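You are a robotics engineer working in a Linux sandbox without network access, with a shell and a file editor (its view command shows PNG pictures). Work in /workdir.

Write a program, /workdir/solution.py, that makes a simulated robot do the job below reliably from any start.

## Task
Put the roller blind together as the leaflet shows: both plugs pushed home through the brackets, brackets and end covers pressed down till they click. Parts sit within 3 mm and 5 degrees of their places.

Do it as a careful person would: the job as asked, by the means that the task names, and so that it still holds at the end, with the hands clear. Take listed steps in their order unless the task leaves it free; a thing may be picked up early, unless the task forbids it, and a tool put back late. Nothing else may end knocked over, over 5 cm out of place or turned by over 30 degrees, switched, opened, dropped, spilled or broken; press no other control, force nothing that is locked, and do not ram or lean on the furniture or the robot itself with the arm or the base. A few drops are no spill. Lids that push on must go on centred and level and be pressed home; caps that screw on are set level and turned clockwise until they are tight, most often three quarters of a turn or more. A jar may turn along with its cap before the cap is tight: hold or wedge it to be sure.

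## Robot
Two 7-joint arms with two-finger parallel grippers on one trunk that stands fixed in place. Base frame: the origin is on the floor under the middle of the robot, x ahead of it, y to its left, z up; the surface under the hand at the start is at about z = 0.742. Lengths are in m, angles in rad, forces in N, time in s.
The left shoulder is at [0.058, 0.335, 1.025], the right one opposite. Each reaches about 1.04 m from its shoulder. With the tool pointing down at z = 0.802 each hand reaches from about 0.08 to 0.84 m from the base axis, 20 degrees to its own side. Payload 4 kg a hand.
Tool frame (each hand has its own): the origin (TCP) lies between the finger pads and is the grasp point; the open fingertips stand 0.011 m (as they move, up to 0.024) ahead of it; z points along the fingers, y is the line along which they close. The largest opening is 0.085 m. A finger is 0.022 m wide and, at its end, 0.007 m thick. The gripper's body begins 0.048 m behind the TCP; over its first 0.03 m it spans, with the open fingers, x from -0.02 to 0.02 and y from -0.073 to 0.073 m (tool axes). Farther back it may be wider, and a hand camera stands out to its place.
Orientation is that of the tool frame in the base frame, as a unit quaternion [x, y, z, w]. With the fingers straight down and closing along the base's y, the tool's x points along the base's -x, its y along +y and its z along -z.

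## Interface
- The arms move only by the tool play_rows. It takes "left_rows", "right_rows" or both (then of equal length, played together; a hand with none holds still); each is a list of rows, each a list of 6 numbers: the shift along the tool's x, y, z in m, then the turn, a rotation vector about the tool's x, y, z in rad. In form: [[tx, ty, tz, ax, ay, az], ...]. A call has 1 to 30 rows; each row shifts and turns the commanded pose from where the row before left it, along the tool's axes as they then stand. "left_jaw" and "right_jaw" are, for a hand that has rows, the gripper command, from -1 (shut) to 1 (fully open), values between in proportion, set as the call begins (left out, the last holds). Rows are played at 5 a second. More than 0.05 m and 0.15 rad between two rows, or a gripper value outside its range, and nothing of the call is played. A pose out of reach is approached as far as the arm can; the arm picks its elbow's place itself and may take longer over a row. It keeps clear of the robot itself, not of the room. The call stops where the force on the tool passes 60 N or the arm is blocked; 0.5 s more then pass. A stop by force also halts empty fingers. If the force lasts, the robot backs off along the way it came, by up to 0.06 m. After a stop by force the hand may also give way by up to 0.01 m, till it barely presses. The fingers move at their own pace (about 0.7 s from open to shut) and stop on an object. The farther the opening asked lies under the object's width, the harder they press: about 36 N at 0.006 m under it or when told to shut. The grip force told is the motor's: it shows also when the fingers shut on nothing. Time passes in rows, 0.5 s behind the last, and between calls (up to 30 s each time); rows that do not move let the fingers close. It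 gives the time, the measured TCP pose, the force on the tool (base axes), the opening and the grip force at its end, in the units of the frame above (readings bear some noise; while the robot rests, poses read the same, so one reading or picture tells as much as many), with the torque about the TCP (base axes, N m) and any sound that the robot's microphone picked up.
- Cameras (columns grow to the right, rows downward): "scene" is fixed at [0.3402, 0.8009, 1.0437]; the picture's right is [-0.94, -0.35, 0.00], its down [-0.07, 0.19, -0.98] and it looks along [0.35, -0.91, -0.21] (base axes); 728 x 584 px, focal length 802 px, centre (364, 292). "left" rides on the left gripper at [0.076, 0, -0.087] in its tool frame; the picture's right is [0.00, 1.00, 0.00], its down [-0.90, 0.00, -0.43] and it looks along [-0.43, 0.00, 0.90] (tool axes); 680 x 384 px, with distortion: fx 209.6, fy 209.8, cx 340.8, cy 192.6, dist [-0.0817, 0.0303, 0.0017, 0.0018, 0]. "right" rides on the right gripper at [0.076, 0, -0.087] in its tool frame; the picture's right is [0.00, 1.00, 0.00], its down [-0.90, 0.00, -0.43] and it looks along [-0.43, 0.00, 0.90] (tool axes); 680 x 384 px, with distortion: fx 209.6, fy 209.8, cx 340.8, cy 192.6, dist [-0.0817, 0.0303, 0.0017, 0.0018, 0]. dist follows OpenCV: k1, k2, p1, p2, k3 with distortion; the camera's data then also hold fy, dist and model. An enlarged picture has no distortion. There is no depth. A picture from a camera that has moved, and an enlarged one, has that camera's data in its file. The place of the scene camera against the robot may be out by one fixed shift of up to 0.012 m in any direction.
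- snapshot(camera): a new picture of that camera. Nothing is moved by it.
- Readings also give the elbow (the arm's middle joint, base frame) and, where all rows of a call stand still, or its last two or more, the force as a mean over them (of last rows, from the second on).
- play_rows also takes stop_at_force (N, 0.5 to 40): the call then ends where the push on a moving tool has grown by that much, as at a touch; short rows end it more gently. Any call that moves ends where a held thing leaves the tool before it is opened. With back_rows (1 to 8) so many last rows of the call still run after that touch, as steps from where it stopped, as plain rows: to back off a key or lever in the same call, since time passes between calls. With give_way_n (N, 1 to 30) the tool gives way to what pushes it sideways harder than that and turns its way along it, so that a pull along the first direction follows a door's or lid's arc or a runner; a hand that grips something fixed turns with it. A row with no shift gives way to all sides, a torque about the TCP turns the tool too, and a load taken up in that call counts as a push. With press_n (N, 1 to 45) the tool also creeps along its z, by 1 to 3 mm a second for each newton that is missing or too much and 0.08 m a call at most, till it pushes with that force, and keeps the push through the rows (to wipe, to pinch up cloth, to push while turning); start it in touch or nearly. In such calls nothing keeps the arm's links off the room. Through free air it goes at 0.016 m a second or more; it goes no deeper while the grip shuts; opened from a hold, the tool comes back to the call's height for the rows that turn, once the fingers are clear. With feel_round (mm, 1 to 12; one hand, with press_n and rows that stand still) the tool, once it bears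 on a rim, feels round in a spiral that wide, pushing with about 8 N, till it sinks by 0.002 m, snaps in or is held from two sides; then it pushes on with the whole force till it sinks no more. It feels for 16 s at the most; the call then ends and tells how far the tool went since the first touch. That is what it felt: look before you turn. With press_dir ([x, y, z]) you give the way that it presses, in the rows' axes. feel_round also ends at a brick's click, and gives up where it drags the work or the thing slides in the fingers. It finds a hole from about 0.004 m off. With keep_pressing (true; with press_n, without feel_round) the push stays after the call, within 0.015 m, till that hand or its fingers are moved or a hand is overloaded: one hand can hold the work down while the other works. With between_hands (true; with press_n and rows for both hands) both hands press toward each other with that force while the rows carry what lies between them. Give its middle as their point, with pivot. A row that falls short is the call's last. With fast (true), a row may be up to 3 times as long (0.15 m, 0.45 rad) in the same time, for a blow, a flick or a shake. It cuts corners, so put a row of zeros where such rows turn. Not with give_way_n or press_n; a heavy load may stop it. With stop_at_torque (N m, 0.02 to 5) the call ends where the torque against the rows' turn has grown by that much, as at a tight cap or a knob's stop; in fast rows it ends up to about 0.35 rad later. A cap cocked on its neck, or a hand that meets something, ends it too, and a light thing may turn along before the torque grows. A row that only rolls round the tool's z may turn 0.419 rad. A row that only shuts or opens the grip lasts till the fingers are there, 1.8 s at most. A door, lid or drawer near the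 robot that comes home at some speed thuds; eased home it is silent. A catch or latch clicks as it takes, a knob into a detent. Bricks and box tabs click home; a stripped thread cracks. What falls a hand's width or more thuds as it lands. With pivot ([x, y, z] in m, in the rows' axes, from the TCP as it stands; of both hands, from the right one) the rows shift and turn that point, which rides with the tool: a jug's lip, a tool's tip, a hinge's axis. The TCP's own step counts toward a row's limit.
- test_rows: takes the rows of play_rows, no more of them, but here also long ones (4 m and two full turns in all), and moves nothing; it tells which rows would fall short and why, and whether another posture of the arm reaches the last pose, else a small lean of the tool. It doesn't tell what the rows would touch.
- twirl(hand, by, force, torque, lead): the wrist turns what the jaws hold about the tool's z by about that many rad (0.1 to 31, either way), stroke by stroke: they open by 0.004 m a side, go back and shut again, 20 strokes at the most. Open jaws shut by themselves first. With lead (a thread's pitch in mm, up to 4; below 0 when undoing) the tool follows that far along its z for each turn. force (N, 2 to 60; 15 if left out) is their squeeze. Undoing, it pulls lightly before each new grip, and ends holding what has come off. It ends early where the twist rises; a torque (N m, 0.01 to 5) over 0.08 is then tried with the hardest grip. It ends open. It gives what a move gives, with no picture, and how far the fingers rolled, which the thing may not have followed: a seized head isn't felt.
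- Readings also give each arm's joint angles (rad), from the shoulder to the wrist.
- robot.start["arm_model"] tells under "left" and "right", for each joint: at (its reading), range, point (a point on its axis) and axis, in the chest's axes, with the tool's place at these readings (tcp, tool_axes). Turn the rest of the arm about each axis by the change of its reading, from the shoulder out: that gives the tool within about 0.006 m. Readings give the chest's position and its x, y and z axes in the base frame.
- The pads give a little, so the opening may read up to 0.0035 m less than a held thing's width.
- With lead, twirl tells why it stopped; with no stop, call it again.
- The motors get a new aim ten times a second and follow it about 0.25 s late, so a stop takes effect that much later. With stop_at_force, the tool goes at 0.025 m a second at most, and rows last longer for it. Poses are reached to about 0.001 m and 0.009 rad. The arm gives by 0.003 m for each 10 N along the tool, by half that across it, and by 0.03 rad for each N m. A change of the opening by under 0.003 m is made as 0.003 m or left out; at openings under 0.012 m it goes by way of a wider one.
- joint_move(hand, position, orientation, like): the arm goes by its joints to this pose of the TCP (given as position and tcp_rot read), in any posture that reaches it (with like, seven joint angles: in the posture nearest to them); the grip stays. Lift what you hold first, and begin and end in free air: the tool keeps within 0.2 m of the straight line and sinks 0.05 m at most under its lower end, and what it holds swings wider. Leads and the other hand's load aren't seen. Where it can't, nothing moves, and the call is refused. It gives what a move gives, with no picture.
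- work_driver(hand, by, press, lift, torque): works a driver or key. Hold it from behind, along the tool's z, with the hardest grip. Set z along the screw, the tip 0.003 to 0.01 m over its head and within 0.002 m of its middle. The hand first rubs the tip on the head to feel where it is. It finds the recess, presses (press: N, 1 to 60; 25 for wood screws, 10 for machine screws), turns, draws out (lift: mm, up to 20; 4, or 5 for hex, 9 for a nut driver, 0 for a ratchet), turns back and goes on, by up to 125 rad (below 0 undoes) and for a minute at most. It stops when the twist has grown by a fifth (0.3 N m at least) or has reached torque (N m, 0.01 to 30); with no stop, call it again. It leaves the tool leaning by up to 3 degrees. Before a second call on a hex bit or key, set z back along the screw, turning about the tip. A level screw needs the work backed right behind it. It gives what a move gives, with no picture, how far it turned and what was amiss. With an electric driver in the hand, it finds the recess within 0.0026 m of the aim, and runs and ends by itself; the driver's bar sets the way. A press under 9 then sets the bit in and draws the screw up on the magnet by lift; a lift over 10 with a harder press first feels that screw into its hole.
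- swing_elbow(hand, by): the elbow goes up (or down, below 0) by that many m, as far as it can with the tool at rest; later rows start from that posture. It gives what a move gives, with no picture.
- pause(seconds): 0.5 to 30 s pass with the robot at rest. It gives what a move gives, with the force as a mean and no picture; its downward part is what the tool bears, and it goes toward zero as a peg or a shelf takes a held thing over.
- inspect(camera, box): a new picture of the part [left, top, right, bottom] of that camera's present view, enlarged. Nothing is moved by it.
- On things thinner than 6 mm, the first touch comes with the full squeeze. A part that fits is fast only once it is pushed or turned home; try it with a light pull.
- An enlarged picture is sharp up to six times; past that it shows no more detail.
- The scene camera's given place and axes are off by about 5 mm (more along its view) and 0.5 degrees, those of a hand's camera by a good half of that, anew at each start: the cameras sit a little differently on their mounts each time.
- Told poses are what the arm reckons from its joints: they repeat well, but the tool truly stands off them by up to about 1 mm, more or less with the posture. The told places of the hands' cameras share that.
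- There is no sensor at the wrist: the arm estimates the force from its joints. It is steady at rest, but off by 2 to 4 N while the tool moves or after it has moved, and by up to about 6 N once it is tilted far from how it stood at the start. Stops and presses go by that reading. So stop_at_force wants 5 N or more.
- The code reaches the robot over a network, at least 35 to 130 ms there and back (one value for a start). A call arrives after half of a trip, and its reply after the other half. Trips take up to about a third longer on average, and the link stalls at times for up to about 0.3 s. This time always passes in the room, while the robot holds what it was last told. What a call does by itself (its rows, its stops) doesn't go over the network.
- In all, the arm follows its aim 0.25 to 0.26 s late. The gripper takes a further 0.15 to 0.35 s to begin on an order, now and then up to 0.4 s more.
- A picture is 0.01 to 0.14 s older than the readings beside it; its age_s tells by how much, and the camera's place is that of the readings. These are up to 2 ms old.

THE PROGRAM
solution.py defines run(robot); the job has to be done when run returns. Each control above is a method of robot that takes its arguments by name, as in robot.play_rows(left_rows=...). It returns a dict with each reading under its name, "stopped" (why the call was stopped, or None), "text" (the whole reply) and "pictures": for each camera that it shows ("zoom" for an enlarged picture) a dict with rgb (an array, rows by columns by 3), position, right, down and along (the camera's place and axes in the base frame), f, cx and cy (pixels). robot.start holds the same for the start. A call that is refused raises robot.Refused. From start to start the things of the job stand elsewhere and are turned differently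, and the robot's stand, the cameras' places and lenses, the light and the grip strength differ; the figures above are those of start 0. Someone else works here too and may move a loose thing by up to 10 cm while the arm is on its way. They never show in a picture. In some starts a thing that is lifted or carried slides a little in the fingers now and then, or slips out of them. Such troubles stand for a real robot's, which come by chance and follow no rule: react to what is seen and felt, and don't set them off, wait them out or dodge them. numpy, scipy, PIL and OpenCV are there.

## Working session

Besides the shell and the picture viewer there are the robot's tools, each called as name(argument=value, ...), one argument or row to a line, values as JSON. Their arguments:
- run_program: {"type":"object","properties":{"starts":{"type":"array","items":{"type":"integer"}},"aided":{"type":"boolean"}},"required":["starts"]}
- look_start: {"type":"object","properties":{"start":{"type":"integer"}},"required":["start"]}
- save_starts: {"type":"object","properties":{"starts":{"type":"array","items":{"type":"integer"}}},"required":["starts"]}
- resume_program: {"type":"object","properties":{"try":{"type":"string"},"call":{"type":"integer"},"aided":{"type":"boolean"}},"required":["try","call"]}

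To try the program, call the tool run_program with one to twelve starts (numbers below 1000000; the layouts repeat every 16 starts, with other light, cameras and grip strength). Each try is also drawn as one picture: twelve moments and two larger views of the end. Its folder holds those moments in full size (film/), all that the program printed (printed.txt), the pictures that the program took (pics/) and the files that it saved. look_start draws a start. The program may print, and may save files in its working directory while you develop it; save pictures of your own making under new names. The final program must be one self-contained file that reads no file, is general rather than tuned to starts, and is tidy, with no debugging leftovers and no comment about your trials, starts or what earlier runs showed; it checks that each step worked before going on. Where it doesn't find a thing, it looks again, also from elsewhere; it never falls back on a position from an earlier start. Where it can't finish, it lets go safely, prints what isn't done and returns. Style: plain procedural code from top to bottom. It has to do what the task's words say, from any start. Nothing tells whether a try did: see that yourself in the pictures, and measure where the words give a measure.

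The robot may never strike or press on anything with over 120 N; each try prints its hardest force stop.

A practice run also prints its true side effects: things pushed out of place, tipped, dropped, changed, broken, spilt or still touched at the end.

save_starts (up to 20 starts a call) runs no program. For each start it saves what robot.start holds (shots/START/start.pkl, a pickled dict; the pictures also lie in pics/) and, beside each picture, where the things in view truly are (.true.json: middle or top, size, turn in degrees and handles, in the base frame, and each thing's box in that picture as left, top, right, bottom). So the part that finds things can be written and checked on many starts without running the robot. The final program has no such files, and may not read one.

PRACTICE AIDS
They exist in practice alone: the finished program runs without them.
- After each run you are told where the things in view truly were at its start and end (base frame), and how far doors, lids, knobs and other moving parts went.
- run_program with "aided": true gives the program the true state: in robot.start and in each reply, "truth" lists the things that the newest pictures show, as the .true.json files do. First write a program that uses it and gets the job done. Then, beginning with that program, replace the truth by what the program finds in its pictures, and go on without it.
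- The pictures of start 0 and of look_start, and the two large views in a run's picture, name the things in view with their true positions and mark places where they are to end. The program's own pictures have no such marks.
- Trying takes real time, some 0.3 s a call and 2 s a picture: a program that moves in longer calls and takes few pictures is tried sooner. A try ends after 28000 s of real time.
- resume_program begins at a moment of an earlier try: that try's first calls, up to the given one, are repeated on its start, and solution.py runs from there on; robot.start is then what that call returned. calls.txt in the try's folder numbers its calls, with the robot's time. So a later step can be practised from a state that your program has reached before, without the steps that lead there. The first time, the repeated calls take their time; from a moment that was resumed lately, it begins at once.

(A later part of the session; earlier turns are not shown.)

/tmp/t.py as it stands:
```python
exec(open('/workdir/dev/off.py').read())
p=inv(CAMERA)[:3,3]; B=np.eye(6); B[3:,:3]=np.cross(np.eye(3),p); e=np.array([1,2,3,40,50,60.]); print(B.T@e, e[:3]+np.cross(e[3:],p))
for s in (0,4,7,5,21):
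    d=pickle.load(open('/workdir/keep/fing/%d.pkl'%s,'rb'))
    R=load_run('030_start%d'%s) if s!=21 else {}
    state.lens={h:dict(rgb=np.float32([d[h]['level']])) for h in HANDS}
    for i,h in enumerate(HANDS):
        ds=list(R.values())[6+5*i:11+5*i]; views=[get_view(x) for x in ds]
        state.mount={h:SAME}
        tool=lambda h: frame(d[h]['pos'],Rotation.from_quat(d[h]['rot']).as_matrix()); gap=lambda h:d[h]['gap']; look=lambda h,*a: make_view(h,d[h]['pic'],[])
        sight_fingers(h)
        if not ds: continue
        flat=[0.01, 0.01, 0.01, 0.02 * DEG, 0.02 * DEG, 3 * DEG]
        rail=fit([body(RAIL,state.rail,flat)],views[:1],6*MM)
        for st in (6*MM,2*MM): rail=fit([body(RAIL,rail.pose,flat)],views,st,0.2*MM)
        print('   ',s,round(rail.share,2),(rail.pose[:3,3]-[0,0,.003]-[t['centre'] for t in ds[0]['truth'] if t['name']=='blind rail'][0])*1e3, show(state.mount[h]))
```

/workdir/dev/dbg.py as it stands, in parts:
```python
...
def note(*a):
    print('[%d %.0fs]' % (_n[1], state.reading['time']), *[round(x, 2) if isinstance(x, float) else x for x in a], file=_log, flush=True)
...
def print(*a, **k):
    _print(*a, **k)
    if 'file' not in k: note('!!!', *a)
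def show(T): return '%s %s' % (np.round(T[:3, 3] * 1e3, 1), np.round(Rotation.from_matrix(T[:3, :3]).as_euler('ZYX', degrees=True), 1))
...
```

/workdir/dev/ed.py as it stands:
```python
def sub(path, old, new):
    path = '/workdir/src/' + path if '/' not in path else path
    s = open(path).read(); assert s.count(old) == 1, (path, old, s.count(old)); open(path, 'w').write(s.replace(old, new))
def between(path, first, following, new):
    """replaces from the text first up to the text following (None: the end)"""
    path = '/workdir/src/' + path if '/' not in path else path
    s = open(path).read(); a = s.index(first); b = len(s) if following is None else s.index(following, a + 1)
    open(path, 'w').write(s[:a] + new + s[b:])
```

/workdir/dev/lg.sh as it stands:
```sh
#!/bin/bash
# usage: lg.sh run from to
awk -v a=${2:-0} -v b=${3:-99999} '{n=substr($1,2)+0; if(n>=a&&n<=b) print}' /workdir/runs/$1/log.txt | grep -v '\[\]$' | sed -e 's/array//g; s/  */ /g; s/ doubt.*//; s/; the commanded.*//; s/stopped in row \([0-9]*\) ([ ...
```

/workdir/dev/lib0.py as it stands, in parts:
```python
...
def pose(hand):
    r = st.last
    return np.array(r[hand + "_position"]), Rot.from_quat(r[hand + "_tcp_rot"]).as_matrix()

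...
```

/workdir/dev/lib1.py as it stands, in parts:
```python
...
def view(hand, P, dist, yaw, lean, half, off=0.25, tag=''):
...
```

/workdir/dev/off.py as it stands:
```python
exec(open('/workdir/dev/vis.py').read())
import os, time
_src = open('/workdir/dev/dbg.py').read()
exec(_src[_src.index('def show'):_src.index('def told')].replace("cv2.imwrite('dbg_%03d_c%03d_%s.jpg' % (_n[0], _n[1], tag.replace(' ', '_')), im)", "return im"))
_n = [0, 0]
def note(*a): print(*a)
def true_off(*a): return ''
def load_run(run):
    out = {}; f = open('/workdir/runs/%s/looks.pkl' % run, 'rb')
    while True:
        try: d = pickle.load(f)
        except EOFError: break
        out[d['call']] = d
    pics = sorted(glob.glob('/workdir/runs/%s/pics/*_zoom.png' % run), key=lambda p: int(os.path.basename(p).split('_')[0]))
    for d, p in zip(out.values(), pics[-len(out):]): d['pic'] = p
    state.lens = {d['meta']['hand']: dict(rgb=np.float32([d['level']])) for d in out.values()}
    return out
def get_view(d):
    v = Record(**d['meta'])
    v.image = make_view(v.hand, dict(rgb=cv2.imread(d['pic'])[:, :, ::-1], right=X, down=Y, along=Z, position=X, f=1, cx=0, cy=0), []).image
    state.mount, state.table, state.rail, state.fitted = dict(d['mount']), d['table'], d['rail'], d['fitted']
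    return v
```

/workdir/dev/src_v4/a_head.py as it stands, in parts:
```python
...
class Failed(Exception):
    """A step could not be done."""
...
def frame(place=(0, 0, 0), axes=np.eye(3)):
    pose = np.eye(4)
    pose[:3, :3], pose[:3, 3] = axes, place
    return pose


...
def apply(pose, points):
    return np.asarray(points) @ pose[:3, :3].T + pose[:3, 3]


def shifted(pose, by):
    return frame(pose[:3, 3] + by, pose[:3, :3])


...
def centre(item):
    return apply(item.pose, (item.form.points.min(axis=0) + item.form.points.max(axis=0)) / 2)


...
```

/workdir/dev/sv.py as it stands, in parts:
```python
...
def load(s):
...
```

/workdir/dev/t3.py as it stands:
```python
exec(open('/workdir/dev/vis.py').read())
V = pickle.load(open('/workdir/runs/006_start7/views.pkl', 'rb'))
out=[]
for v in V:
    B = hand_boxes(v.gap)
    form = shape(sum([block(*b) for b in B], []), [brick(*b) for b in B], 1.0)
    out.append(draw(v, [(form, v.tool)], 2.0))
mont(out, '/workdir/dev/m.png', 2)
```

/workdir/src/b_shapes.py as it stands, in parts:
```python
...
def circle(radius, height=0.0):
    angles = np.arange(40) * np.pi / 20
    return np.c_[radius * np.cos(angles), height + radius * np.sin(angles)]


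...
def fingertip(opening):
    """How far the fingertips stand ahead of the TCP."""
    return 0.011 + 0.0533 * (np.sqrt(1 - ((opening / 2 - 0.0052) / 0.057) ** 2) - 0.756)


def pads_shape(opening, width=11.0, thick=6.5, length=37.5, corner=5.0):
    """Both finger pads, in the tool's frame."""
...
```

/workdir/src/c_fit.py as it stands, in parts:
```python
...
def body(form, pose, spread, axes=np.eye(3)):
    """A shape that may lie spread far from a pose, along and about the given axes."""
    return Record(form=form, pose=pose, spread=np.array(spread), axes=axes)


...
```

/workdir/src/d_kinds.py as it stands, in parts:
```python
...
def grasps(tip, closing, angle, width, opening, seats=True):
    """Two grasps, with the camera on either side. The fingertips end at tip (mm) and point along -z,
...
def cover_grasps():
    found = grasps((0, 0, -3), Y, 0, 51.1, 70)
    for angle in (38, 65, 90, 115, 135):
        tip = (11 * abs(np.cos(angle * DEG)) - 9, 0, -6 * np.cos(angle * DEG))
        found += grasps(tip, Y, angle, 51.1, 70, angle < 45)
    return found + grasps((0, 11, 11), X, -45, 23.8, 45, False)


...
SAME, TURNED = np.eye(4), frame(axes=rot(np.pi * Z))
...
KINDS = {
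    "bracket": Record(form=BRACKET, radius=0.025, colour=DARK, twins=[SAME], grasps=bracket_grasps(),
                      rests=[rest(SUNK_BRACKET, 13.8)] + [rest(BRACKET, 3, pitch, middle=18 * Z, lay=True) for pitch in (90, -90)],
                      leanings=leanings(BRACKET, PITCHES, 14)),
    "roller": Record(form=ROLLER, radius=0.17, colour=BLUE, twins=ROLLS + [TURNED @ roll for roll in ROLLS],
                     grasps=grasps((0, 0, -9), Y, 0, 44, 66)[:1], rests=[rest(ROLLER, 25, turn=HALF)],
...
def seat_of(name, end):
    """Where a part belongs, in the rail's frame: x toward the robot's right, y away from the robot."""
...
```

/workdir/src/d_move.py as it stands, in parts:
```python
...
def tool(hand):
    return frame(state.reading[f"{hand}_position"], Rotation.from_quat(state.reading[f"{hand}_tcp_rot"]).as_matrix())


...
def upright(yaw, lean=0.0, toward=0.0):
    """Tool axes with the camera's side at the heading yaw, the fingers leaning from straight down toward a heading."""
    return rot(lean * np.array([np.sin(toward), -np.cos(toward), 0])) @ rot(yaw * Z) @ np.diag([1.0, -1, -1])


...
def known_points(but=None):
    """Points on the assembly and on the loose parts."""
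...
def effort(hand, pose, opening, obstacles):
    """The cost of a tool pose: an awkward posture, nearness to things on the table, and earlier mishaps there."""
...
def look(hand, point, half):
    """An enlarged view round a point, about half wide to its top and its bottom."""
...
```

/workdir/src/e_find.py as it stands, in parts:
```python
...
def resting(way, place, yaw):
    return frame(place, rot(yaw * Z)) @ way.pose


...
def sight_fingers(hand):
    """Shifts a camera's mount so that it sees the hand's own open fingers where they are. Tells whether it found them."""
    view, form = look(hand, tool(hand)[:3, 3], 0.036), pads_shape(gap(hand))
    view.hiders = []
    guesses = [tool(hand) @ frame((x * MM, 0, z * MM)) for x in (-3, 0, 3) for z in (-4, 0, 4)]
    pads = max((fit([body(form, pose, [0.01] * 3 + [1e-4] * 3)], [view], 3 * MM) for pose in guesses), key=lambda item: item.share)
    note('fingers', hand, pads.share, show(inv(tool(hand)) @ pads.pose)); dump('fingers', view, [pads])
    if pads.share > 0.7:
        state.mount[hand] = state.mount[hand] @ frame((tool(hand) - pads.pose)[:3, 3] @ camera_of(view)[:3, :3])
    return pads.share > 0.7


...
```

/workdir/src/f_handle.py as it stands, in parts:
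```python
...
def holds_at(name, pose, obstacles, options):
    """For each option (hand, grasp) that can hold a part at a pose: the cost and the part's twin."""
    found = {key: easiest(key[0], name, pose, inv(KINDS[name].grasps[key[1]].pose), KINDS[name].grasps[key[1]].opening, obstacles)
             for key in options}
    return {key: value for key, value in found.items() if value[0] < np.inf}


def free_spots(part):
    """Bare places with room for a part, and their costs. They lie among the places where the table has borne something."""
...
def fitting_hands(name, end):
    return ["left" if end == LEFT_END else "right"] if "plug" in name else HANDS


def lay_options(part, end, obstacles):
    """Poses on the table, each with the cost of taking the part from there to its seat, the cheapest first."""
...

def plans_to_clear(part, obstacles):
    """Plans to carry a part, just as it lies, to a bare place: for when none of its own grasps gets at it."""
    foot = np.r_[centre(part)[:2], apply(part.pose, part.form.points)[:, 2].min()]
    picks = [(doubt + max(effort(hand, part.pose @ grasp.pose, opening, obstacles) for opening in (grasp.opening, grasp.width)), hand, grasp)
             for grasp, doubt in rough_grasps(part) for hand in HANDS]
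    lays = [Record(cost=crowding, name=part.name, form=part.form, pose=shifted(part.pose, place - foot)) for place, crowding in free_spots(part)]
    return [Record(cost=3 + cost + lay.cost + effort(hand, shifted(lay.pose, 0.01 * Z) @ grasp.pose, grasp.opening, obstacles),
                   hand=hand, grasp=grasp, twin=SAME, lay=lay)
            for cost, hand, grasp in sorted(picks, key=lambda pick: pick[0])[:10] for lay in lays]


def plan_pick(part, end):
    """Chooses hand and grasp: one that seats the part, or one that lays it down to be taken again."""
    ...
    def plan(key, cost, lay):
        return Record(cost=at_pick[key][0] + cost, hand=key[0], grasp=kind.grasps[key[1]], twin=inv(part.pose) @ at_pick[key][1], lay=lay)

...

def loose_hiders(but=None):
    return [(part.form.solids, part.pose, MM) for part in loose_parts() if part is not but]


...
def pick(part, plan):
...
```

```bash
cd /workdir; cat > /tmp/e.py <<'E'
exec(open('/workdir/dev/ed.py').read())
between('e_find.py', '''    view, form = look(hand, tool(hand)[:3, 3], 0.036)''', "    note('fingers'", '''    view, pads = look(hand, tool(hand)[:3, 3], 0.036), Record(form=pads_shape(gap(hand)), pose=tool(hand))
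    view.hiders = []
    for step in (4 * MM, 2 * MM):
        guesses = [body(pads.form, shifted(pads.pose, by), [0.01] * 3 + [1e-4] * 3) for by in itertools.product((-step, 0, step), repeat=3)]
        pads = max((fit([guess], [view], step) for guess in guesses), key=lambda item: item.share)
''')
sub('e_find.py', "    if pads.share > 0.7:", "    if pads.share > 0.75:")
sub('e_find.py', "    return pads.share > 0.7", "    return pads.share > 0.75")
E
python3 /tmp/e.py; time python3 /tmp/t.py; W=150 dev/lg.sh 030_start2 40 200 | grep -v "^\[[0-9 s]*\] rail" | head -70
```

```text
[ 4.69 -2.45  4.25 40.   50.   60.  ] [ 4.69 -2.45  4.25]
fingers left 0.8780365393627287 [ 0.2 -0.6  2.8] [-0.  0.  0.]
    0 0.93 [ 0.69 -1.07  0.27] [ 0.4  1.6 -2.3] [-0.   0.1  0. ]
fingers right 0.9446579893902509 [-0.2 -1.1  4.2] [-0. -0.  0.]
    0 0.92 [-0.46 -0.15 -0.29] [ 1.3  1.8 -3.7] [ 0.1 -0.1 -0. ]
fingers left 0.8861415916926749 [-3.  -1.4 -1.2] [-0. -0.  0.]
    4 0.92 [ 0.32 -0.5  -0.72] [ 1.6 -2.5 -0.3] [-0.  -0.1  0.3]
fingers right 0.922184684255617 [-1.9 -2.9 -1.3] [-0. -0.  0.]
    4 0.92 [ 0.12 -0.26 -0.85] [ 2.7 -1.8  0.3] [0.3 0.1 0.2]
fingers left 0.8823788128741689 [-1.9 -0.9 -6.8] [-0. -0.  0.]
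    7 0.91 [ 0.52 -0.84 -0.65] [ 0.6 -3.9  5.2] [0.1 0.1 0.3]
fingers right 0.9464709750132813 [ 1.9  1.5 -4.1] [-0. -0.  0.]
    7 0.92 [ 1.32 -1.33  0.01] [-0.9  0.6  4.5] [ 0.2 -0.2  0.2]
fingers left 0.9355084765673516 [-4.4  5.   0.7] [-0. -0. -0.]
    5 0.92 [ 0.97 -0.28 -0.93] [-4.8 -3.7 -2.5] [-0.2 -0.1 -0.1]
fingers right 0.9039600307911045 [-2.3 -1.  -1.4] [-0.  0.  0.]
    5 0.89 [ 0.3   0.   -0.23] [ 1.8 -2.4  0. ] [ 0.6 -0.2  0.2]
fingers left 0.8874044359634066 [-0.8  1.4 -1.5] [-0.  0.  0.]
fingers right 0.8546832268506626 [ 2.3 -0.3 -1.8] [ 0. -0. -0.]
[44 124s] calibrated right 5 0.94 [519.9 53.2 750.3] [-91.7 -0. 0. ] [ 4.5 1.8 -4.3] [ 0.3 -0.1 0.2]
[44 124s] bracket [(0.76, 0.47, 0.47, ([0.63, 0.23])), (0.8, 0.45, 0.45, ([0.6 , 0.28])), (0.75, 0.36, 0.31, ([ 0.33, -0.28])), (0.54, 0.11, 0.09, ([ 
[44 124s] roller [(0.91, 0.76, 0.76, ([0.4 , 0.05])), (0.42, 0.11, 0.11, ([0.52, 0.08])), (0.36, 0.08, 0.08, ([0.52, 0.02]))]
[44 124s] spring plug [(0.74, 0.52, 0.47, ([0.37, 0.38]))]
[44 124s] idle plug [(0.81, 0.59, 0.58, ([ 0.61, -0.23])), (0.53, 0.2, 0.14, ([ 0.55, -0.4 ])), (0.46, 0.12, 0.11, ([0.22, 0.26])), (0.46, 0.12, 0.1, 
[44 124s] cover [(0.9, 0.77, 0.76, ([ 0.67, -0.14])), (0.86, 0.71, 0.71, ([0.65, 0.1 ])), (0.71, 0.25, 0.22, ([ 0.32, -0.27])), (0.7, 0.25, 0.2, ([ 0.
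[47 162s] refind bracket left 0.80 [-0.8 0.2 0.1][ 0.9 -0.2 -0.2] true[-0.4 -0.9 4.6]
[47 162s] plan bracket left [10] cost 0.34 None
[51 169s] refind bracket left 0.89 [ 0.2 -0.2 0.4][0.3 0.8 0.1] true[ 0.2 -1.2 5. ]
[53 172s] down [-0.2 -0.1 -0.1][ 0.1 -0.1 0.1] F [-2. -0.5 1.7] gap 62.3
[54 174s] grip [-0.4 -0.2 -0. ][ 0.1 -0.1 0.1] F [-2. -0.5 1.6] gap 43.7
[62 189s] fit 0.84 0.77 rail [-1.1 -1.3 0.3][0. 0. 0.4] ERR rail [ 1.1 0.8 -0.4] part [ 0.4 -0.4 1.2] tilt 1
[62 189s] held [-0.7 0. 0.2][ 0.6 -0.4 0.6]
[69 196s] fit 0.85 0.75 rail [0.1 0.1 0.3][-0. -0. -0.] ERR rail [ 1. 0.9 -0.1] part [ 0.7 -0. 1.5] tilt 1
[69 196s] held [-0.4 0.3 0.1][ 0.2 -0.6 0.2]
[73 203s] lowered F [-0.1 -0.3 4.1] gap 43.7
[73 203s] [-0.08 0.22 1.12]
[74 205s] press 10 F [-0.2 -0.6 10. ] gap 43.7
[75 208s] * play_rows heard: snap
[75 208s] press 16 F [-2.3 1.2 17.1] gap 43.7 heard: snap
[76 210s] press 2 F [ 0.3 -0.6 2.7] gap 43.7
[76 210s] [-0.06 0.18 0.23]
[85 234s] fit 0.74 0.87 rail [1.1 1.4 0.4][-0. -0. 0.3] ERR rail [0.6 2. 0.3] part [-0.8 -2.1 0.7] tilt 0
[85 234s] off seat [-0.1 0.1 -0.2][ 0.5 -0.3 0.7] clicks 1
[85 234s] CHECKPOINT ('bracket', -1)
[87 238s] refind bracket left 0.78 [-1.1 -0.3 0.1][ 0.8 -0.3 -0.5] true[ 0.5 -1.2 3.7]
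[87 238s] plan bracket left [10] cost 0.48 None
[91 245s] refind bracket left 0.87 [0.4 0.1 0.9][0.3 0.9 0.8] true[ 1.3 -1.3 4.6]
[93 248s] down [ 0.2 -0.3 -0.3][ 0.2 0.1 -0.1] F [-2.3 -1.5 0.6] gap 62.3
[94 250s] grip [ 0.3 -0.2 -0. ][ 0.2 0.1 -0.1] F [-2.2 -1.5 0.7] gap 43.7
[98 258s] !!! Trying again: the bracket slipped out of the fingers
[112 290s] bracket [(0.73, 0.46, 1.1, ([0.58, 0.1 ]))]
[116 318s] refind bracket left 0.79 [-3.1 0.5 0.4][-0.2 0.1 0.8] true[ 0.1 -1.4 0.1]
[116 318s] plan bracket right [15] cost 3.68 None
[122 334s] refind bracket right 0.78 [0.5 0.8 0.3][-0.2 0.2 -0.8] true[ 0.4 -0.6 0.5]
[125 339s] down [0.9 0.9 7.2][ 0.2 0.4 -0. ] F [-0.7 -1. 9.6] gap 62.9
[125 339s] !!! Trying again: the fingers met something over the bracket
[140 372s] bracket [(0.72, 0.45, 1.08, ([0.58, 0.1 ])), (0.48, 0.17, 0.13, ([ 0.63, -0.37])), (0.43, 0.15, 0.12, ([ 0.65, -0.34]))]
[144 400s] refind bracket left 0.79 [-2.4 0.8 0.1][0.1 0.1 0.5] true[ 0.2 -0.7 0.2]
[144 400s] plan bracket right [15] cost 4.58 None
[150 416s] refind bracket right 0.80 [0. 0.3 0.1][-0. 0.1 -0.8] true[ 0. -0.5 0.4]
[153 421s] down [ 1.3 -0.1 7.5][0.5 0.4 0.3] F [ 0.7 -2.9 12.7] gap 62.9
[153 421s] !!! Trying again: the fingers met something over the bracket
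[168 451s] bracket [(0.76, 0.48, 1.15, ([0.58, 0.1 ])), (0.6, 0.33, 0.29, ([0.86, 0.28]))]
[172 478s] refind bracket left 0.79 [-2.1 -1. 0.6][-0.3 0.1 0.1] true[ 0.5 -2.9 -0.5]
[172 478s] plan bracket left [] cost 4.52 [596.5 38. 741.8] [ 26.9 -89.8 74.2]
[177 488s] refind bracket left 0.83 [-0.7 1.9 0.6][ 0.2 -0.3 0.1] true[-0.2 -1. 0. ]
[179 492s] down [-0.4 0.5 0.1][-0.3 -0.1 0.1] F [-1.6 -0.4 2.2] gap 71.9
[180 494s] grip [-0.3 0.3 0.6][-0.3 -0.1 0.1] F [-1.6 -0.4 2.2] gap 58.0
[186 510s] laid [ 0.6 -0.9 0.2][0.2 0.2 0.2] F [ 0.2 -0.5 1.5] gap 58.0 stop29: touch
[191 515s] refind bracket left 0.81 [ 0.2 -1. 0.6][ 0.2 -0.3 0.1] true[ 0.3 -1. 0.4]
[191 515s] plan bracket right [15] cost 0.44 None
[196 531s] refind bracket right 0.81 [0.5 0.4 0.2][-0.1 0. -0.5] true[ 0.6 -0.6 0.7]
[198 535s] down [ 0.4 0.5 -0.7][ 0.1 0. -0.1] F [-0.1 1.3 1.5] gap 62.3
[199 537s] grip [ 0.3 0.5 -0.7][ 0.1 0.1 -0.2] F [-0.2 1.3 1.4] gap 43.1
real	0m10.630s
user	0m10.677s
sys	0m0.103s
```

```bash
cd /workdir; W=160 dev/lg.sh 030_start6 430 790 | grep -v -E "^\[[0-9 s]*\] (rail|down|held)" | head -80
```

```text
[430 1017s] fit 0.83 0.84 rail [ 4.4 -0.3 -0.1][ 0. -0. -0.6] ERR rail [0.3 0.5 0.6] part [-1.1 -0. 0.2] tilt 31
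[437 1024s] fit 0.80 0.85 rail [-0.1 0.4 0.2][-0. -0. -0.] ERR rail [-0. 0.3 0.9] part [-0.1 0.3 0. ] tilt 31
[445 1041s] fed F [-1.2 -2.5 -1.2] gap 38.0
[445 1041s] [25.27 0.16 0.54]
[448 1046s] grip [0. 0.8 0.2][ 0.1 -0.1 0.1] F [ 1.4 -1.6 -0.4] gap 43.6
[450 1049s] press 13 F [-2.9 -8.7 2. ] gap 38.0
[450 1049s] to go 24.1 [ 1. 4.8 -2.6]
[451 1050s] press 15 F [ -1.3 -10.4 1.4] gap 38.0
[451 1050s] to go 23.8 [ 2.1 7.6 -2. ]
[452 1052s] press 17 F [ -3.5 -16.4 1.6] gap 38.0
[452 1052s] to go 23.9 [ 1.7 11.2 -1.8]
[453 1053s] press 19 F [ -3.8 -17.7 3.9] gap 38.0
[453 1053s] to go 23.5 [ 2.1 12.1 -1.3]
[454 1054s] press 21 F [ -3.4 -16.9 3.4] gap 38.0
[454 1054s] to go 23.3 [ 2.6 14.1 -0.9]
[455 1056s] press 21 F [ -0.6 -17.4 1.9] gap 38.0
[455 1056s] to go 18.7 [ 3. 14.5 -1.3]
[456 1057s] press 21 F [ -0.1 -16. 0.8] gap 38.0
[456 1057s] to go 13.4 [ 2.6 13.9 -1.5]
[457 1058s] press 21 F [ -2.1 -16. 1.8] gap 38.0
[457 1058s] to go 8.1 [ 2.6 14.5 -1. ]
[458 1060s] press 21 F [ -1.5 -16. 2.4] gap 38.0
[458 1060s] to go 4.0 [ 2.1 14.4 -0.6]
[459 1061s] press 21 F [ -3.3 -17.7 1.3] gap 38.0
[459 1061s] to go 2.2 [ 3.6 14.7 -0.8]
[460 1062s] press 21 F [ -5.3 -19.6 1.7] gap 38.0
[460 1062s] to go 0.3 [ 3.3 15.4 -0.4]
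[461 1064s] press 21 F [ -2.3 -20. 1.5] gap 38.0
[461 1064s] to go -1.3 [ 2.4 15.8 -0.4]
[462 1065s] press 21 F [ -2.2 -19.2 0.9] gap 38.4
[462 1065s] to go -1.6 [ 2.3 16.2 -0.5]
[463 1067s] press 21 F [ -3.8 -19.2 1.7] gap 38.4
[463 1067s] to go -1.9 [ 3.8 16.5 -0.8]
[464 1068s] press 21 F [ -3.9 -20.8 -0.2] gap 38.4
[464 1068s] to go -2.0 [ 3.9 16.9 -0.2]
[465 1072s] press 1 F [ 1.1 -2.8 -4. ] gap 38.4
[480 1105s] fit 0.71 0.75 rail [-0.8 -0.3 -0.9][ 0. 0. -0.1] ERR rail [-0.3 0.2 -0. ] part [0.2 0.4 1. ] tilt 31
[480 1105s] off seat [0.5 0.3 0.4][0.3 0.4 0.7] clicks 1
[480 1105s] CHECKPOINT ('idle plug', 1)
[483 1112s] refind cover right 0.79 [-0.7 -3.3 0.3][ 0.5 -1. -1.5] true[-0.7 -3.3 2. ]
[483 1112s] plan cover right [8] cost 1.65 [700. -20. 746.9] [90. 90. 0.]
[488 1125s] refind cover right 0.93 [ 0.8 2.8 -1.3][0.5 0.4 1.5] true[ 0.2 -0.5 0.7]
[491 1131s] grip [-0.3 -0.1 0.5][-0. -0.1 -0.2] F [ 1.9 1.9 -0.1] gap 51.2
[496 1142s] !!! Trying again: the cover slipped out of the fingers
[511 1170s] cover [(0.76, 0.53, 1.31, ([ 0.69, -0.06])), (0.84, 0.64, 1.12, ([ 0.73, -0.16])), (0.48, 0.15, 0.12, ([ 0.23, -0.13]))]
[514 1195s] refind cover right 0.70 [-0. -1.1 -0.1][ 0.3 -0.2 -0.3] true[-0.1 -1.1 2.5]
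[521 1210s] examine cover 0.70 0.50 [687.2 -56.7 760.7] [105.4 -0. 179.7] true[ 0.2 -0.7 0.7]
[521 1210s] plan cover left [] cost 3.50 [680. -60. 760.6] [105.4 -0. 179.7]
[527 1252s] refind cover left 0.79 [-0.1 0.9 -0.3][-0.3 0.5 -1.1] true[0. 0.1 0.4]
[530 1257s] grip [ 0.1 -0.2 0.1][0. 0.1 0.1] F [ 0.3 -1.3 0.7] gap 56.8
[536 1273s] laid [-0.7 1. -0.1][-0.1 0.1 -0.1] F [ 0.5 -2.7 0.7] gap 56.8 stop29: touch
[541 1278s] refind cover left 0.76 [-0.9 1.1 -0.3][-0.2 -0. -0.3] true[0.1 0.1 0.3]
[541 1278s] plan cover right [] cost 3.35 [680. -60. 760.6] [105.1 0.2 179.7]
[547 1300s] refind cover right 0.63 [ 0. -0.6 -0.4][ 0.5 0.2 -0.5] true[ 0.1 -0.5 -0. ]
[550 1305s] grip [0.1 0.2 0.6][ 0.1 0.1 -0.1] F [ 0.9 0. -0.1] gap 0.0
[551 1306s] !!! Trying again: the fingers missed the cover
[567 1333s] cover [(0.78, 0.6, 1.51, ([ 0.68, -0.06])), (0.85, 0.65, 1.24, ([ 0.73, -0.16])), (0.45, 0.12, 0.08, ([ 0.31, -0.3 ]))]
[570 1358s] refind cover right 0.46 [-0.2 -0.4 0.2][-2.4 -0.8 -1. ] true[-0.2 0.3 2.8]
[577 1373s] examine cover 0.72 0.52 [679.6 -59.7 760.9] [106.3 -0.2 179.6] true[ 0.6 -0.7 0.9]
[577 1373s] plan cover left [] cost 3.22 [680. -60. 760.6] [106.3 -0.2 179.6]
[583 1414s] refind cover left 0.80 [-0.6 0.9 -0.5][-0.5 0.4 -1.1] true[0. 0.2 0.4]
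[586 1419s] grip [ 1.1 0.1 -0.2][ 0.1 0.2 -0. ] F [ 0.8 -1.1 1.3] gap 56.8
[592 1435s] laid [ 0. -0.1 -0.2][-0.2 -0. -0. ] F [ 0.1 -0.7 0. ] gap 56.8 stop30: touch
[597 1440s] refind cover left 0.79 [ 0.2 -0.4 -0.3][-0.5 0.4 -0.1] true[0.2 0.6 0.3]
[597 1440s] plan cover right [] cost 3.40 [680. -60. 760.6] [ 106.2 0.2 -179.8]
[603 1464s] refind cover right 0.71 [ 0.2 -0. -0.4][ 0.1 -0.1 0.2] true[ 0.4 0.6 -0.1]
[606 1469s] grip [-0.4 0.2 0.6][-0.2 0.1 -0.1] F [ 0.8 -0.5 -2.5] gap 56.4
[612 1485s] !!! Trying again: nothing bears the cover
[617 1498s] laid [0.4 0.5 0.5][-0.2 0.1 -0. ] F [ 0.3 1.4 -2. ] gap 56.4 stop28: touch
[635 1529s] cover [(0.77, 0.58, 1.46, ([ 0.68, -0.06])), (0.85, 0.7, 1.35, ([ 0.73, -0.16])), (0.56, 0.15, 0.12, ([ 0.32, -0.27])), (0.42, 0.11, 0.1, ([ 0.29, -
[638 1556s] refind cover right 0.72 [-0.1 -1.4 -0.7][0.6 0.2 0. ] true[-0.4 -0.1 -0.1]
[638 1556s] plan cover right [] cost 3.48 [680. -60. 760.7] [106.6 -0.1 179.5]
[642 1568s] refind cover right 0.72 [0. 0.6 0. ][-0.2 0.2 0.1] true[-0.3 0.5 -0.1]
[645 1574s] grip [ 0. -0.2 0.5][ 0. -0.3 -0.2] F [ 1.2 -1.2 1.3] gap 56.8
[651 1589s] laid [ 0.6 0.5 -0.8][-0.1 -0.1 0.1] F [ 0.6 -0.5 -0.2] gap 56.8 stop30: touch
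[656 1594s] refind cover right 0.73 [ 0.3 0.1 -0.4][-0.3 0.2 0. ] true[0.3 0.1 0.3]
[656 1594s] plan cover left [] cost 3.23 [680. -60. 760.5] [106.6 0.1 179.8]
[661 1616s] refind cover left 0.77 [-0. 0.6 -0.1][-0.1 0.1 -0.3] true[0.3 0.7 0.2]
[664 1621s] grip [ 0.2 -0.5 0.3][-0.1 -0. 0.1] F [-0.6 -1.3 1.4] gap 56.8
[670 1637s] laid [-0.6 0.8 -0.3][-0.1 0.1 -0.3] F [-0.4 -0.5 0.6] gap 56.8 stop30: touch
```

```bash
cd /workdir; W=160 dev/lg.sh 030_start6 671 860 | grep -E "plan|!!!|CHECK"; cat > /tmp/t2.py <<'E'
exec(open('/workdir/dev/off.py').read())
import time
k=pickle.load(open('/workdir/runs/030_start6/state_5.pkl','rb'))
k['found']={n:[Record(name=n,pose=p,form=SUNK_BRACKET if w else KINDS[n].form,merit=m,rank=m) for p,w,m in ps] for n,ps in k['found'].items()}
vars(state).update(k)
part=min(state.found['cover'][:2],key=lambda p:-p.pose[1,3]); print([show(p.pose) for p in state.found['cover']], show(state.rail))
part.pose=frame((.68,-.06,.7606),Rotation.from_euler('ZYX',[105.4,0,180],degrees=True).as_matrix())
ob=known_points(but=part)
at=holds_at('cover',part.pose,ob,itertools.product(HANDS,range(14))); print({k:round(v[0],2) for k,v in at.items()})
at0=holds_at('cover',part.pose,ob[:1],itertools.product(HANDS,range(14))); print({k:round(v[0],2) for k,v in at0.items()})
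t=time.time(); plan_pick(part,-1); print(time.time()-t)
E
python3 /tmp/t2.py
```

```text
[675 1642s] plan cover left [] cost 3.25 [680. -60. 760.6] [106.3 0.2 179.7]
[692 1676s] !!! Trying again: the cover can't be taken the right way
[717 1752s] plan cover left [] cost 3.45 [680. -60. 760.6] [107.2 -0.2 179.7]
[728 1804s] !!! Trying again: the cover slipped out of the fingers
[753 1877s] plan cover right [10] cost 1.73 [700. -80. 746.9] [90. 90. 0.]
[774 1950s] plan cover left [3] cost 0.57 None
[819 2057s] CHECKPOINT ('cover', -1)
[824 2073s] plan cover right [3] cost 0.40 None
['[ 733.3 -164.2  749. ] [ 92.6  89.8 -99.5]', '[722.1 -76.1 748.6] [ 22.7  89.8 -33.9]'] [606.2  31.2 746. ] [-100.5    0.    -0. ]
{('left', 9): np.float64(29.9), ('left', 10): np.float64(26.87), ('left', 11): np.float64(4.69), ('right', 9): np.float64(24.29), ('right', 10): np.float64(10.47), ('right', 11): np.float64(0.2)}
{('left', 9): np.float64(1.44), ('left', 10): np.float64(1.13), ('left', 11): np.float64(0.38), ('right', 9): np.float64(1.15), ('right', 10): np.float64(0.49), ('right', 11): np.float64(0.2)}
plan cover right [] cost 3.69 [ 640.  -180.   760.5] [105.4   0.  180. ]
4.8995397090911865
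```

```bash
cd /workdir; cat > /tmp/e.py <<'E'
exec(open('/workdir/dev/ed.py').read())
sub('d_kinds.py', "(38, 65, 90, 115, 135)", "(38, 65, 90, 115, 135, 147)")
between('f_handle.py', 'def plans_to_clear', 'def loose_hiders', '''def ways_on(name, end, obstacles, options, lays):
    """For each option (hand, grasp): the cost of going on from that hold, right to the seat or else by one of the lays."""
    direct = [key for key in options if key[0] in fitting_hands(name, end) and KINDS[name].grasps[key[1]].seats]
    at_seat = holds_at(name, state.rail @ seat_of(name, end), obstacles, direct)
    found = {key: Record(cost=at_seat.get(key, [np.inf])[0], lay=None) for key in options}
    for lay in lays:
        for key, (cost, _) in holds_at(name, lay.pose, obstacles, [key for key in found if found[key].cost > lay.cost + 1.2]).items():
            found[key] = cheapest([found[key], Record(cost=0.5 * cost + lay.cost + 1.0, lay=lay)])
    return {key: way for key, way in found.items() if way.cost < np.inf}


def cheapest(plans):
    return min(plans, key=lambda plan: plan.cost, default=Record(cost=np.inf))


def plan_from(name, pose, obstacles, ways):
    """The best plan to take a part from a pose and go on in one of some ways."""
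    return cheapest(Record(cost=cost + ways[key].cost, hand=key[0], grasp=KINDS[name].grasps[key[1]], twin=inv(pose) @ twin, lay=ways[key].lay)
                    for key, (cost, twin) in holds_at(name, pose, obstacles, ways).items())


def plan_to_clear(part, obstacles, ways):
    """The best plan to carry a part, level as it lies, to where its own grasps get at it."""
    standing = shifted(part.pose, -np.r_[centre(part)[:2], apply(part.pose, part.form.points)[:, 2].min()])
    picks = [(doubt + max(effort(hand, part.pose @ grasp.pose, opening, obstacles) for opening in (grasp.opening, grasp.width)), hand, grasp)
             for grasp, doubt in rough_grasps(part) for hand in HANDS]
    poses = [(frame(place, rot(yaw * DEG * Z)) @ standing, crowding) for place, crowding in free_spots(part)[::2] for yaw in (0, -60, 60, 180)]
    lays = [Record(cost=crowding + plan_from(part.name, pose, obstacles, ways).cost, name=part.name, form=part.form, pose=pose)
            for pose, crowding in poses]
    return cheapest(Record(cost=2 + cost + lay.cost + effort(hand, shifted(lay.pose, 0.01 * Z) @ grasp.pose, grasp.opening, obstacles),
                           hand=hand, grasp=grasp, twin=SAME, lay=lay)
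                    for cost, hand, grasp in sorted(picks, key=lambda pick: pick[0])[:10] for lay in lays)


def plan_pick(part, end):
    """Chooses hand and grasp: one that seats the part, or one that lays it down to be taken again."""
    name, obstacles = part.name, known_points(but=part)
    options = list(itertools.product(HANDS, range(len(KINDS[name].grasps))))
    best = plan_from(name, part.pose, obstacles, ways_on(name, end, obstacles, options, []))
    if best.cost > 2.2:
        ways = ways_on(name, end, obstacles, options, lay_options(part, end, obstacles)[:200])
        best = plan_from(name, part.pose, obstacles, ways)
        if best.cost > 3:
            best = cheapest([best, plan_to_clear(part, obstacles, ways)])
    if best.cost == np.inf:
        raise Failed(f"the {name} is out of reach")
    note('plan', name, best.hand, [k for k, g in enumerate(KINDS[name].grasps) if g is best.grasp], 'cost %.2f' % best.cost, best.lay and show(best.lay.pose))
    return best


''')
E
python3 /tmp/e.py; cat >> /tmp/t2.py <<'E'
del KINDS['cover'].grasps[12:14]
t=time.time(); plan_pick(part,-1); print(time.time()-t)
E
python3 /tmp/t2.py;  W=160 dev/lg.sh 030_start14 318 400 | grep -v -E "^\[[0-9 s]*\] (rail|down|held)"; ls keep/030_start14 | grep -E "c3[2-6]"
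```

```text
['[ 733.3 -164.2  749. ] [ 92.6  89.8 -99.5]', '[722.1 -76.1 748.6] [ 22.7  89.8 -33.9]'] [606.2  31.2 746. ] [-100.5    0.    -0. ]
{('left', 9): np.float64(29.9), ('left', 10): np.float64(26.87), ('left', 11): np.float64(4.69), ('left', 12): np.float64(5.52), ('left', 13): np.float64(0.16), ('right', 9): np.float64(24.29), ('right', 10): np.float64(10.47), ('right', 11): np.float64(0.2), ('right', 12): np.float64(0.1), ('right', 13): np.float64(0.15)}
{('left', 9): np.float64(1.44), ('left', 10): np.float64(1.13), ('left', 11): np.float64(0.38), ('left', 12): np.float64(0.26), ('left', 13): np.float64(0.16), ('right', 9): np.float64(1.15), ('right', 10): np.float64(0.49), ('right', 11): np.float64(0.2), ('right', 12): np.float64(0.1), ('right', 13): np.float64(0.15)}
[318 741s] fit 0.75 0.80 rail [-2.6 -1.7 -1.1][-0. 0. 0.3] ERR rail [ 0.5 -1. 0.7] part [ 0.8 -0.3 0.4] tilt 29
[318 741s] off seat [ 0.2 0.4 -0.2][0.2 0.2 0. ] clicks 1
[318 741s] CHECKPOINT ('idle plug', 1)
[321 748s] refind cover right 0.86 [-1.2 0.7 0.3][ 0. 0.1 -0.2] true[-0.7 -0.3 1. ]
[321 748s] plan cover left [] cost 3.62 [680. 60. 749.6] [-43.8 89.7 15.8]
[326 769s] refind cover left 0.91 [ 0.7 -0.4 0.4][ 0.4 -0.3 0.1] true[-0.1 -0.7 1.4]
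[329 775s] grip [ 0.5 -0.5 0.6][ 0. -0.1 0. ] F [ 2.4 -1.1 2.8] gap 9.9
[335 791s] laid [ 0.2 -1.4 0.9][-0.2 -0.3 0. ] F [ 1. -2.3 0.3] gap 9.7 stop30: touch
[340 796s] refind cover left 0.62 [-4.6 8.5 0.3][-0.8 -0.8 -0.2] true[ 5.4 -9.5 0.9]
[340 796s] plan cover left [] cost 3.88 [680. 60. 750.2] [-42.9 88.6 16.8]
[343 806s] refind cover left 0.55 [-0.4 0.2 0.4][ 0.5 0.2 -0.1] true[ 4.9 -9.3 1.2]
[343 806s] !!! Trying again: the cover is not where it was
[358 841s] cover [(0.87, 0.58, 1.44, ([0.67, 0.08])), (0.82, 0.66, 1.37, ([ 0.72, -0.03])), (0.62, 0.32, 0.18, ([ 0.56, -0.36])), (0.61, 0.15, 0.09, ([ 0.64, -0
[362 870s] refind cover right 0.85 [-0.6 0.3 0.3][-0.1 0.3 -0.3] true[-0.8 -0.2 0.8]
[362 870s] plan cover left [] cost 4.25 [500. 20. 749.5] [-31.4 89.8 28.8]
[368 892s] refind cover left 0.95 [1.1 0.7 0.2][-0.2 -0.2 0.2] true[0.3 0.5 1. ]
[371 898s] grip [-0.2 -0.1 -0.2][ 0.2 0.2 -0.3] F [ 2.9 -2.1 -0.4] gap 50.8
[377 915s] laid [-0. -0.2 0.3][-0.2 -0.2 0.2] F [ 2.3 -1.9 -1.5] gap 50.8 stop28: touch
[382 920s] refind cover left 0.92 [ 0.4 -0.3 0.5][-0.4 -0.3 0.2] true[0.4 0.7 1. ]
[382 920s] plan cover right [4] cost 1.35 [500. 20. 763.] [0. 0. 0.]
[387 943s] refind cover right 0.91 [-1.1 -0.6 0. ][0.2 0.1 0.1] true[-0.8 0.1 1. ]
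[390 948s] grip [ 0.3 -0.1 0.6][ 0.1 0.1 -0. ] F [-0.1 -1.1 1.4] gap 50.8
[394 953s] REFUSED joint_move it found no way there; nothing moved right [0.45 0.02 0.98] [ 1.03 0.57 -0.32 2.09 -1.49 -1.21 0.58] [ 0.84 -0. 0.54 0. ] [ 0.31 0
[396 958s] REFUSED joint_move it found no way there; nothing moved right [0.45 0.02 0.98] [ 1.03 0.57 -0.32 2.09 -1.49 -1.21 0.58] [ 0.84 -0. 0.54 0. ] [ 0.65 0
dbg_041_c321_refind.jpg
dbg_042_c326_refind.jpg
dbg_043_c340_refind.jpg
dbg_044_c343_refind.jpg
dbg_045_c362_refind.jpg
dbg_046_c368_refind.jpgTraceback (most recent call last):
  File "/tmp/t2.py", line 11, in <module>
    t=time.time(); plan_pick(part,-1); print(time.time()-t)
                   ~~~~~~~~~^^^^^^^^^
  File "/workdir/src/f_handle.py", line 112, in plan_pick
    raise Failed(f"the {name} is out of reach")
Failed: the cover is out of reach
```

```bash
cd /workdir; sed -i '/^at=holds_at/,$d' /tmp/t2.py; cp /tmp/t2.py /tmp/t3.py; cat >> /tmp/t3.py <<'E'
print(len(free_spots(part)), len(state.borne), np.array(state.borne).round(2))
L=lay_options(part,-1,ob); print(len(L))
im=np.dstack([state.bare*200]*3).astype(np.uint8)
for p in state.borne: cv2.circle(im,tuple(((p[:2]-MAP[0,0])/CELL).astype(int)[::-1].tolist()),2,(0,0,255),-1)
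cv2.imwrite('/tmp/m.jpg',cv2.resize(im,None,fx=2,fy=2))
E
python3 /tmp/t3.py
```

```text
['[ 733.3 -164.2  749. ] [ 92.6  89.8 -99.5]', '[722.1 -76.1 748.6] [ 22.7  89.8 -33.9]'] [606.2  31.2 746. ] [-100.5    0.    -0. ]
70 33 [[ 0.64  0.23  0.75]
 [ 0.57 -0.16  0.75]
 [ 0.76  0.12  0.77]
 [ 0.75  0.07  0.77]
 [ 0.47  0.02  0.76]
 [ 0.47  0.34  0.75]
 [ 0.67 -0.24  0.75]
 [ 0.73 -0.16  0.75]
 [ 0.72 -0.08  0.75]
 [ 0.64  0.23  0.75]
 [ 0.57 -0.16  0.75]
 [ 0.65  0.4   0.74]
 [ 0.47  0.02  0.76]
 [ 0.47  0.34  0.75]
 [ 0.67 -0.24  0.75]
 [ 0.73 -0.16  0.75]
 [ 0.72 -0.08  0.75]
 [ 0.64  0.23  0.75]
 [ 0.57 -0.16  0.75]
 [ 0.66  0.3   0.74]
 [ 0.75  0.07  0.77]
 [ 0.47  0.02  0.76]
 [ 0.47  0.34  0.75]
 [ 0.67 -0.24  0.75]
 [ 0.73 -0.16  0.75]
 [ 0.72 -0.08  0.75]
 [ 0.64  0.23  0.75]
 [ 0.57 -0.16  0.75]
 [ 0.46  0.02  0.76]
 [ 0.47  0.34  0.75]
 [ 0.67 -0.24  0.75]
 [ 0.73 -0.16  0.75]
 [ 0.72 -0.08  0.75]]
940
```

View /tmp/m.jpg

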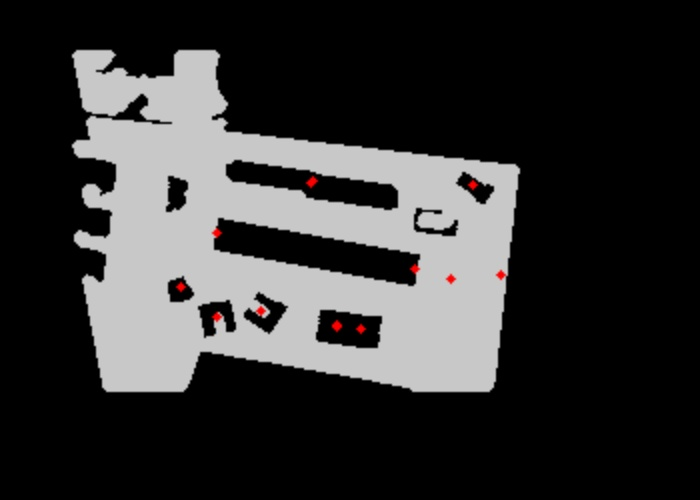

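```bash
cd /workdir; cat > /tmp/e.py <<'E'
exec(open('/workdir/dev/ed.py').read())
between('f_handle.py', '''    found = []
    for way in (way for way in KINDS''', 'def rough_grasps', '''    found = []
    for way in (way for way in KINDS[name].rests if way.lay):
        lays = []
        for (place, crowding), yaw in itertools.product(spots, np.arange(0, way.turn, 30 * DEG)):
            pose = resting(way, place, yaw)
            costs = [cost + at_seat[key][0] for key, (cost, _) in holds_at(name, pose, obstacles, at_seat).items()]
            if costs:
                lays.append(Record(cost=min(costs) + crowding, name=name, form=way.form, pose=pose))
        found += sorted(lays, key=lambda lay: lay.cost)[:200]
    return sorted(found, key=lambda lay: lay.cost)


''')
E
python3 /tmp/e.py; cp /tmp/t2.py /tmp/t3.py; cat >> /tmp/t3.py <<'E'
t=time.time(); plan_pick(part,-1); print(time.time()-t)
G=list(KINDS['cover'].grasps); del KINDS['cover'].grasps[12:14]
t=time.time(); plan_pick(part,-1); print(time.time()-t)
KINDS['cover'].grasps=G
k=pickle.load(open('/workdir/runs/030_start14/state_5.pkl','rb'))
k['found']={n:[Record(name=n,pose=p,form=SUNK_BRACKET if w else KINDS[n].form,merit=m,rank=m) for p,w,m in ps] for n,ps in k['found'].items()}
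vars(state).update(k)
for part in state.found['cover'][:2]:
    print(show(part.pose)); ob=known_points(but=part)
    at=holds_at('cover',part.pose,ob,itertools.product(HANDS,range(16))); print({k:round(float(v[0]),2) for k,v in at.items()})
    t=time.time(); p=plan_pick(part,-1); print(time.time()-t, p.grasp.width)
E
python3 /tmp/t3.py; python3 dev/mont.py /tmp/m.jpg 2 keep/030_start14/dbg_04[23]*
```

```text
['[ 733.3 -164.2  749. ] [ 92.6  89.8 -99.5]', '[722.1 -76.1 748.6] [ 22.7  89.8 -33.9]'] [606.2  31.2 746. ] [-100.5    0.    -0. ]Traceback (most recent call last):
  File "/tmp/t3.py", line 9, in <module>
    t=time.time(); plan_pick(part,-1); print(time.time()-t)
                   ~~~~~~~~~^^^^^^^^^
  File "/workdir/src/f_handle.py", line 114, in plan_pick
    raise Failed(f"the {name} is out of reach")
Failed: the cover is out of reach
```

View /tmp/m.jpg

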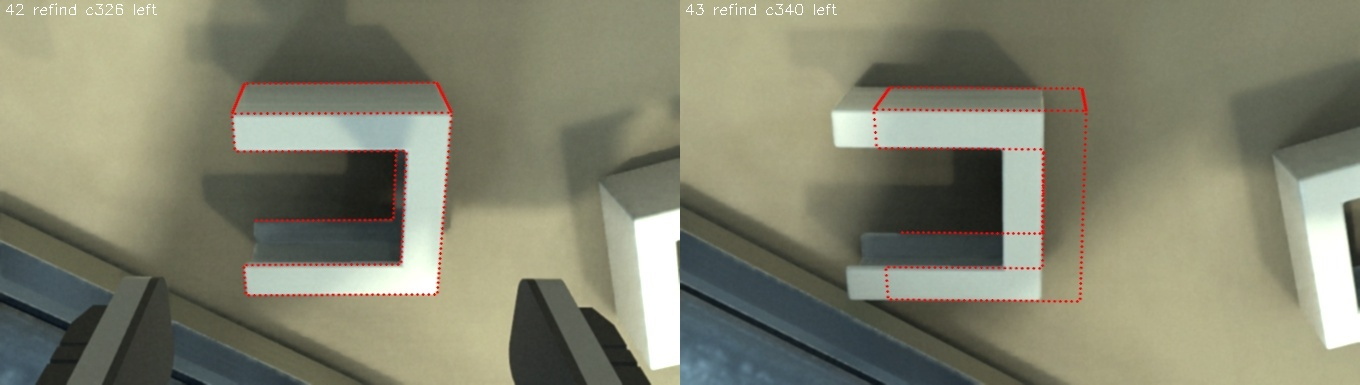

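```bash
cd /workdir; cat > /tmp/e.py <<'E'
exec(open('/workdir/dev/ed.py').read())
between('f_handle.py', 'def rough_grasps', 'def ways_on', '''def rough_grasps(part):
    """Grips from above across a part's middle, each with a cost for how unsure it is: askew, shallow or on corners."""
    points = apply(part.pose, part.form.points)
    leans = [(0, 0)] + [(lean, toward * DEG) for lean in (0.25, 0.5) for toward in range(0, 360, 45)]
    for yaw, lean in itertools.product(range(0, 360, 10), leans):
        axes = upright(yaw * DEG, *lean)
        local = points[np.abs((points - centre(part)) @ axes[:, 0]) < 0.013] @ axes
        width = np.ptp(local[:, 1])
        touched = [local[np.abs(local[:, 1] - side) < 1.5 * MM] for side in (local[:, 1].min(), local[:, 1].max())]
        ends = np.array([each.mean(axis=0) for each in touched])
        skew, narrow = np.ptp(ends, axis=0)[::2], sum(max(0.012 - np.ptp(each[:, 0]), 0) for each in touched)
        if width < 0.07 and skew[0] < 0.012 and skew[1] < 0.5 * width:
            for depth in (0.01, 0.005, 0.001):
                pose = frame(axes @ (centre(part) @ axes[:, 0], ends[:, 1].mean(), ends[:, 2].max() + depth - fingertip(width)), axes)
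                yield (Record(pose=inv(part.pose) @ pose, width=round(width, 3), opening=round(width + 0.014, 3), give=0.5 * width),
                       3 * np.linalg.norm(skew) / width + 60 * (0.01 - depth + narrow))


''')
E
python3 /tmp/e.py; cp /tmp/t2.py /tmp/t4.py; cat >> /tmp/t4.py <<'E'
L=lay_options(part,-1,ob); print(len(L), [(round(l.cost,2), round(l.pose[2,3],3)) for l in L[::25]])
W=ways_on('cover',-1,ob,list(itertools.product(HANDS,range(16))),L); print({k:round(float(v.cost),2) for k,v in W.items()})
E
python3 /tmp/t4.py
```

```text
['[ 733.3 -164.2  749. ] [ 92.6  89.8 -99.5]', '[722.1 -76.1 748.6] [ 22.7  89.8 -33.9]'] [606.2  31.2 746. ] [-100.5    0.    -0. ]
400 [(np.float64(0.38), np.float64(0.76)), (np.float64(0.47), np.float64(0.76)), (np.float64(0.49), np.float64(0.76)), (np.float64(0.51), np.float64(0.76)), (np.float64(0.53), np.float64(0.76)), (np.float64(0.56), np.float64(0.76)), (np.float64(0.58), np.float64(0.76)), (np.float64(0.62), np.float64(0.76)), (np.float64(0.65), np.float64(0.76)), (np.float64(0.78), np.float64(0.747)), (np.float64(0.9), np.float64(0.747)), (np.float64(1.03), np.float64(0.747)), (np.float64(1.25), np.float64(0.747)), (np.float64(1.6), np.float64(0.747)), (np.float64(1.9), np.float64(0.747)), (np.float64(2.12), np.float64(0.747))]
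{('left', 0): 0.09, ('left', 1): 0.09, ('left', 2): 0.2, ('left', 3): 0.09, ('left', 4): 1.52, ('left', 5): 1.7, ('left', 6): 1.73, ('left', 7): 1.54, ('left', 8): 1.79, ('left', 9): 1.73, ('left', 10): 2.37, ('left', 11): 2.48, ('left', 12): 2.48, ('left', 14): 1.44, ('left', 15): 1.48, ('right', 0): 1.75, ('right', 1): 1.75, ('right', 2): 0.08, ('right', 3): 1.6, ('right', 4): 1.54, ('right', 5): 2.34, ('right', 6): 1.98, ('right', 7): 2.31, ('right', 8): 1.92, ('right', 9): 2.07, ('right', 10): 2.24, ('right', 11): 2.65, ('right', 12): 2.32, ('right', 14): 1.6, ('right', 15): 1.58}
```

```bash
cd /workdir; sed -i 's/lay_options(part, end, obstacles)\[:200\])/lay_options(part, end, obstacles))/' src/f_handle.py; python3 /tmp/t3.py
```

```text
['[ 733.3 -164.2  749. ] [ 92.6  89.8 -99.5]', '[722.1 -76.1 748.6] [ 22.7  89.8 -33.9]'] [606.2  31.2 746. ] [-100.5    0.    -0. ]
plan cover right [12] cost 2.42 [460.  240.  746.9] [60. 90.  0.]
4.423091650009155
plan cover right [11] cost 2.85 [480.  260.  746.9] [90. 90.  0.]
4.3947765827178955
[687.4  69.  749.7] [-30.9  89.6  28.4]
{('left', 6): 0.19, ('left', 7): 0.43, ('left', 8): 0.33, ('left', 9): 1.94, ('left', 10): 10.1, ('left', 11): 40.93, ('left', 12): 26.87}
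plan cover left [6] cost 1.87 [420.  -60.  749.4] [30. 90.  0.]
5.082332134246826 0.0511
[722.1 -30.3 749.6] [ 47.7  89.7 -89.4]
{('left', 3): 11.58, ('left', 4): 0.54, ('left', 5): 0.19, ('right', 3): 11.79, ('right', 4): 0.35, ('right', 5): 0.34}
plan cover right [4] cost 1.78 [700. -40. 763.] [90.  0.  0.]
4.2308509349823 0.0511/tmp/t3.py:9: UserWarning: Gimbal lock detected. Setting third angle to zero since it is not possible to uniquely determine all angles.
  t=time.time(); plan_pick(part,-1); print(time.time()-t)
/tmp/t3.py:11: UserWarning: Gimbal lock detected. Setting third angle to zero since it is not possible to uniquely determine all angles.
  t=time.time(); plan_pick(part,-1); print(time.time()-t)
/tmp/t3.py:19: UserWarning: Gimbal lock detected. Setting third angle to zero since it is not possible to uniquely determine all angles.
  t=time.time(); p=plan_pick(part,-1); print(time.time()-t, p.grasp.width)
```

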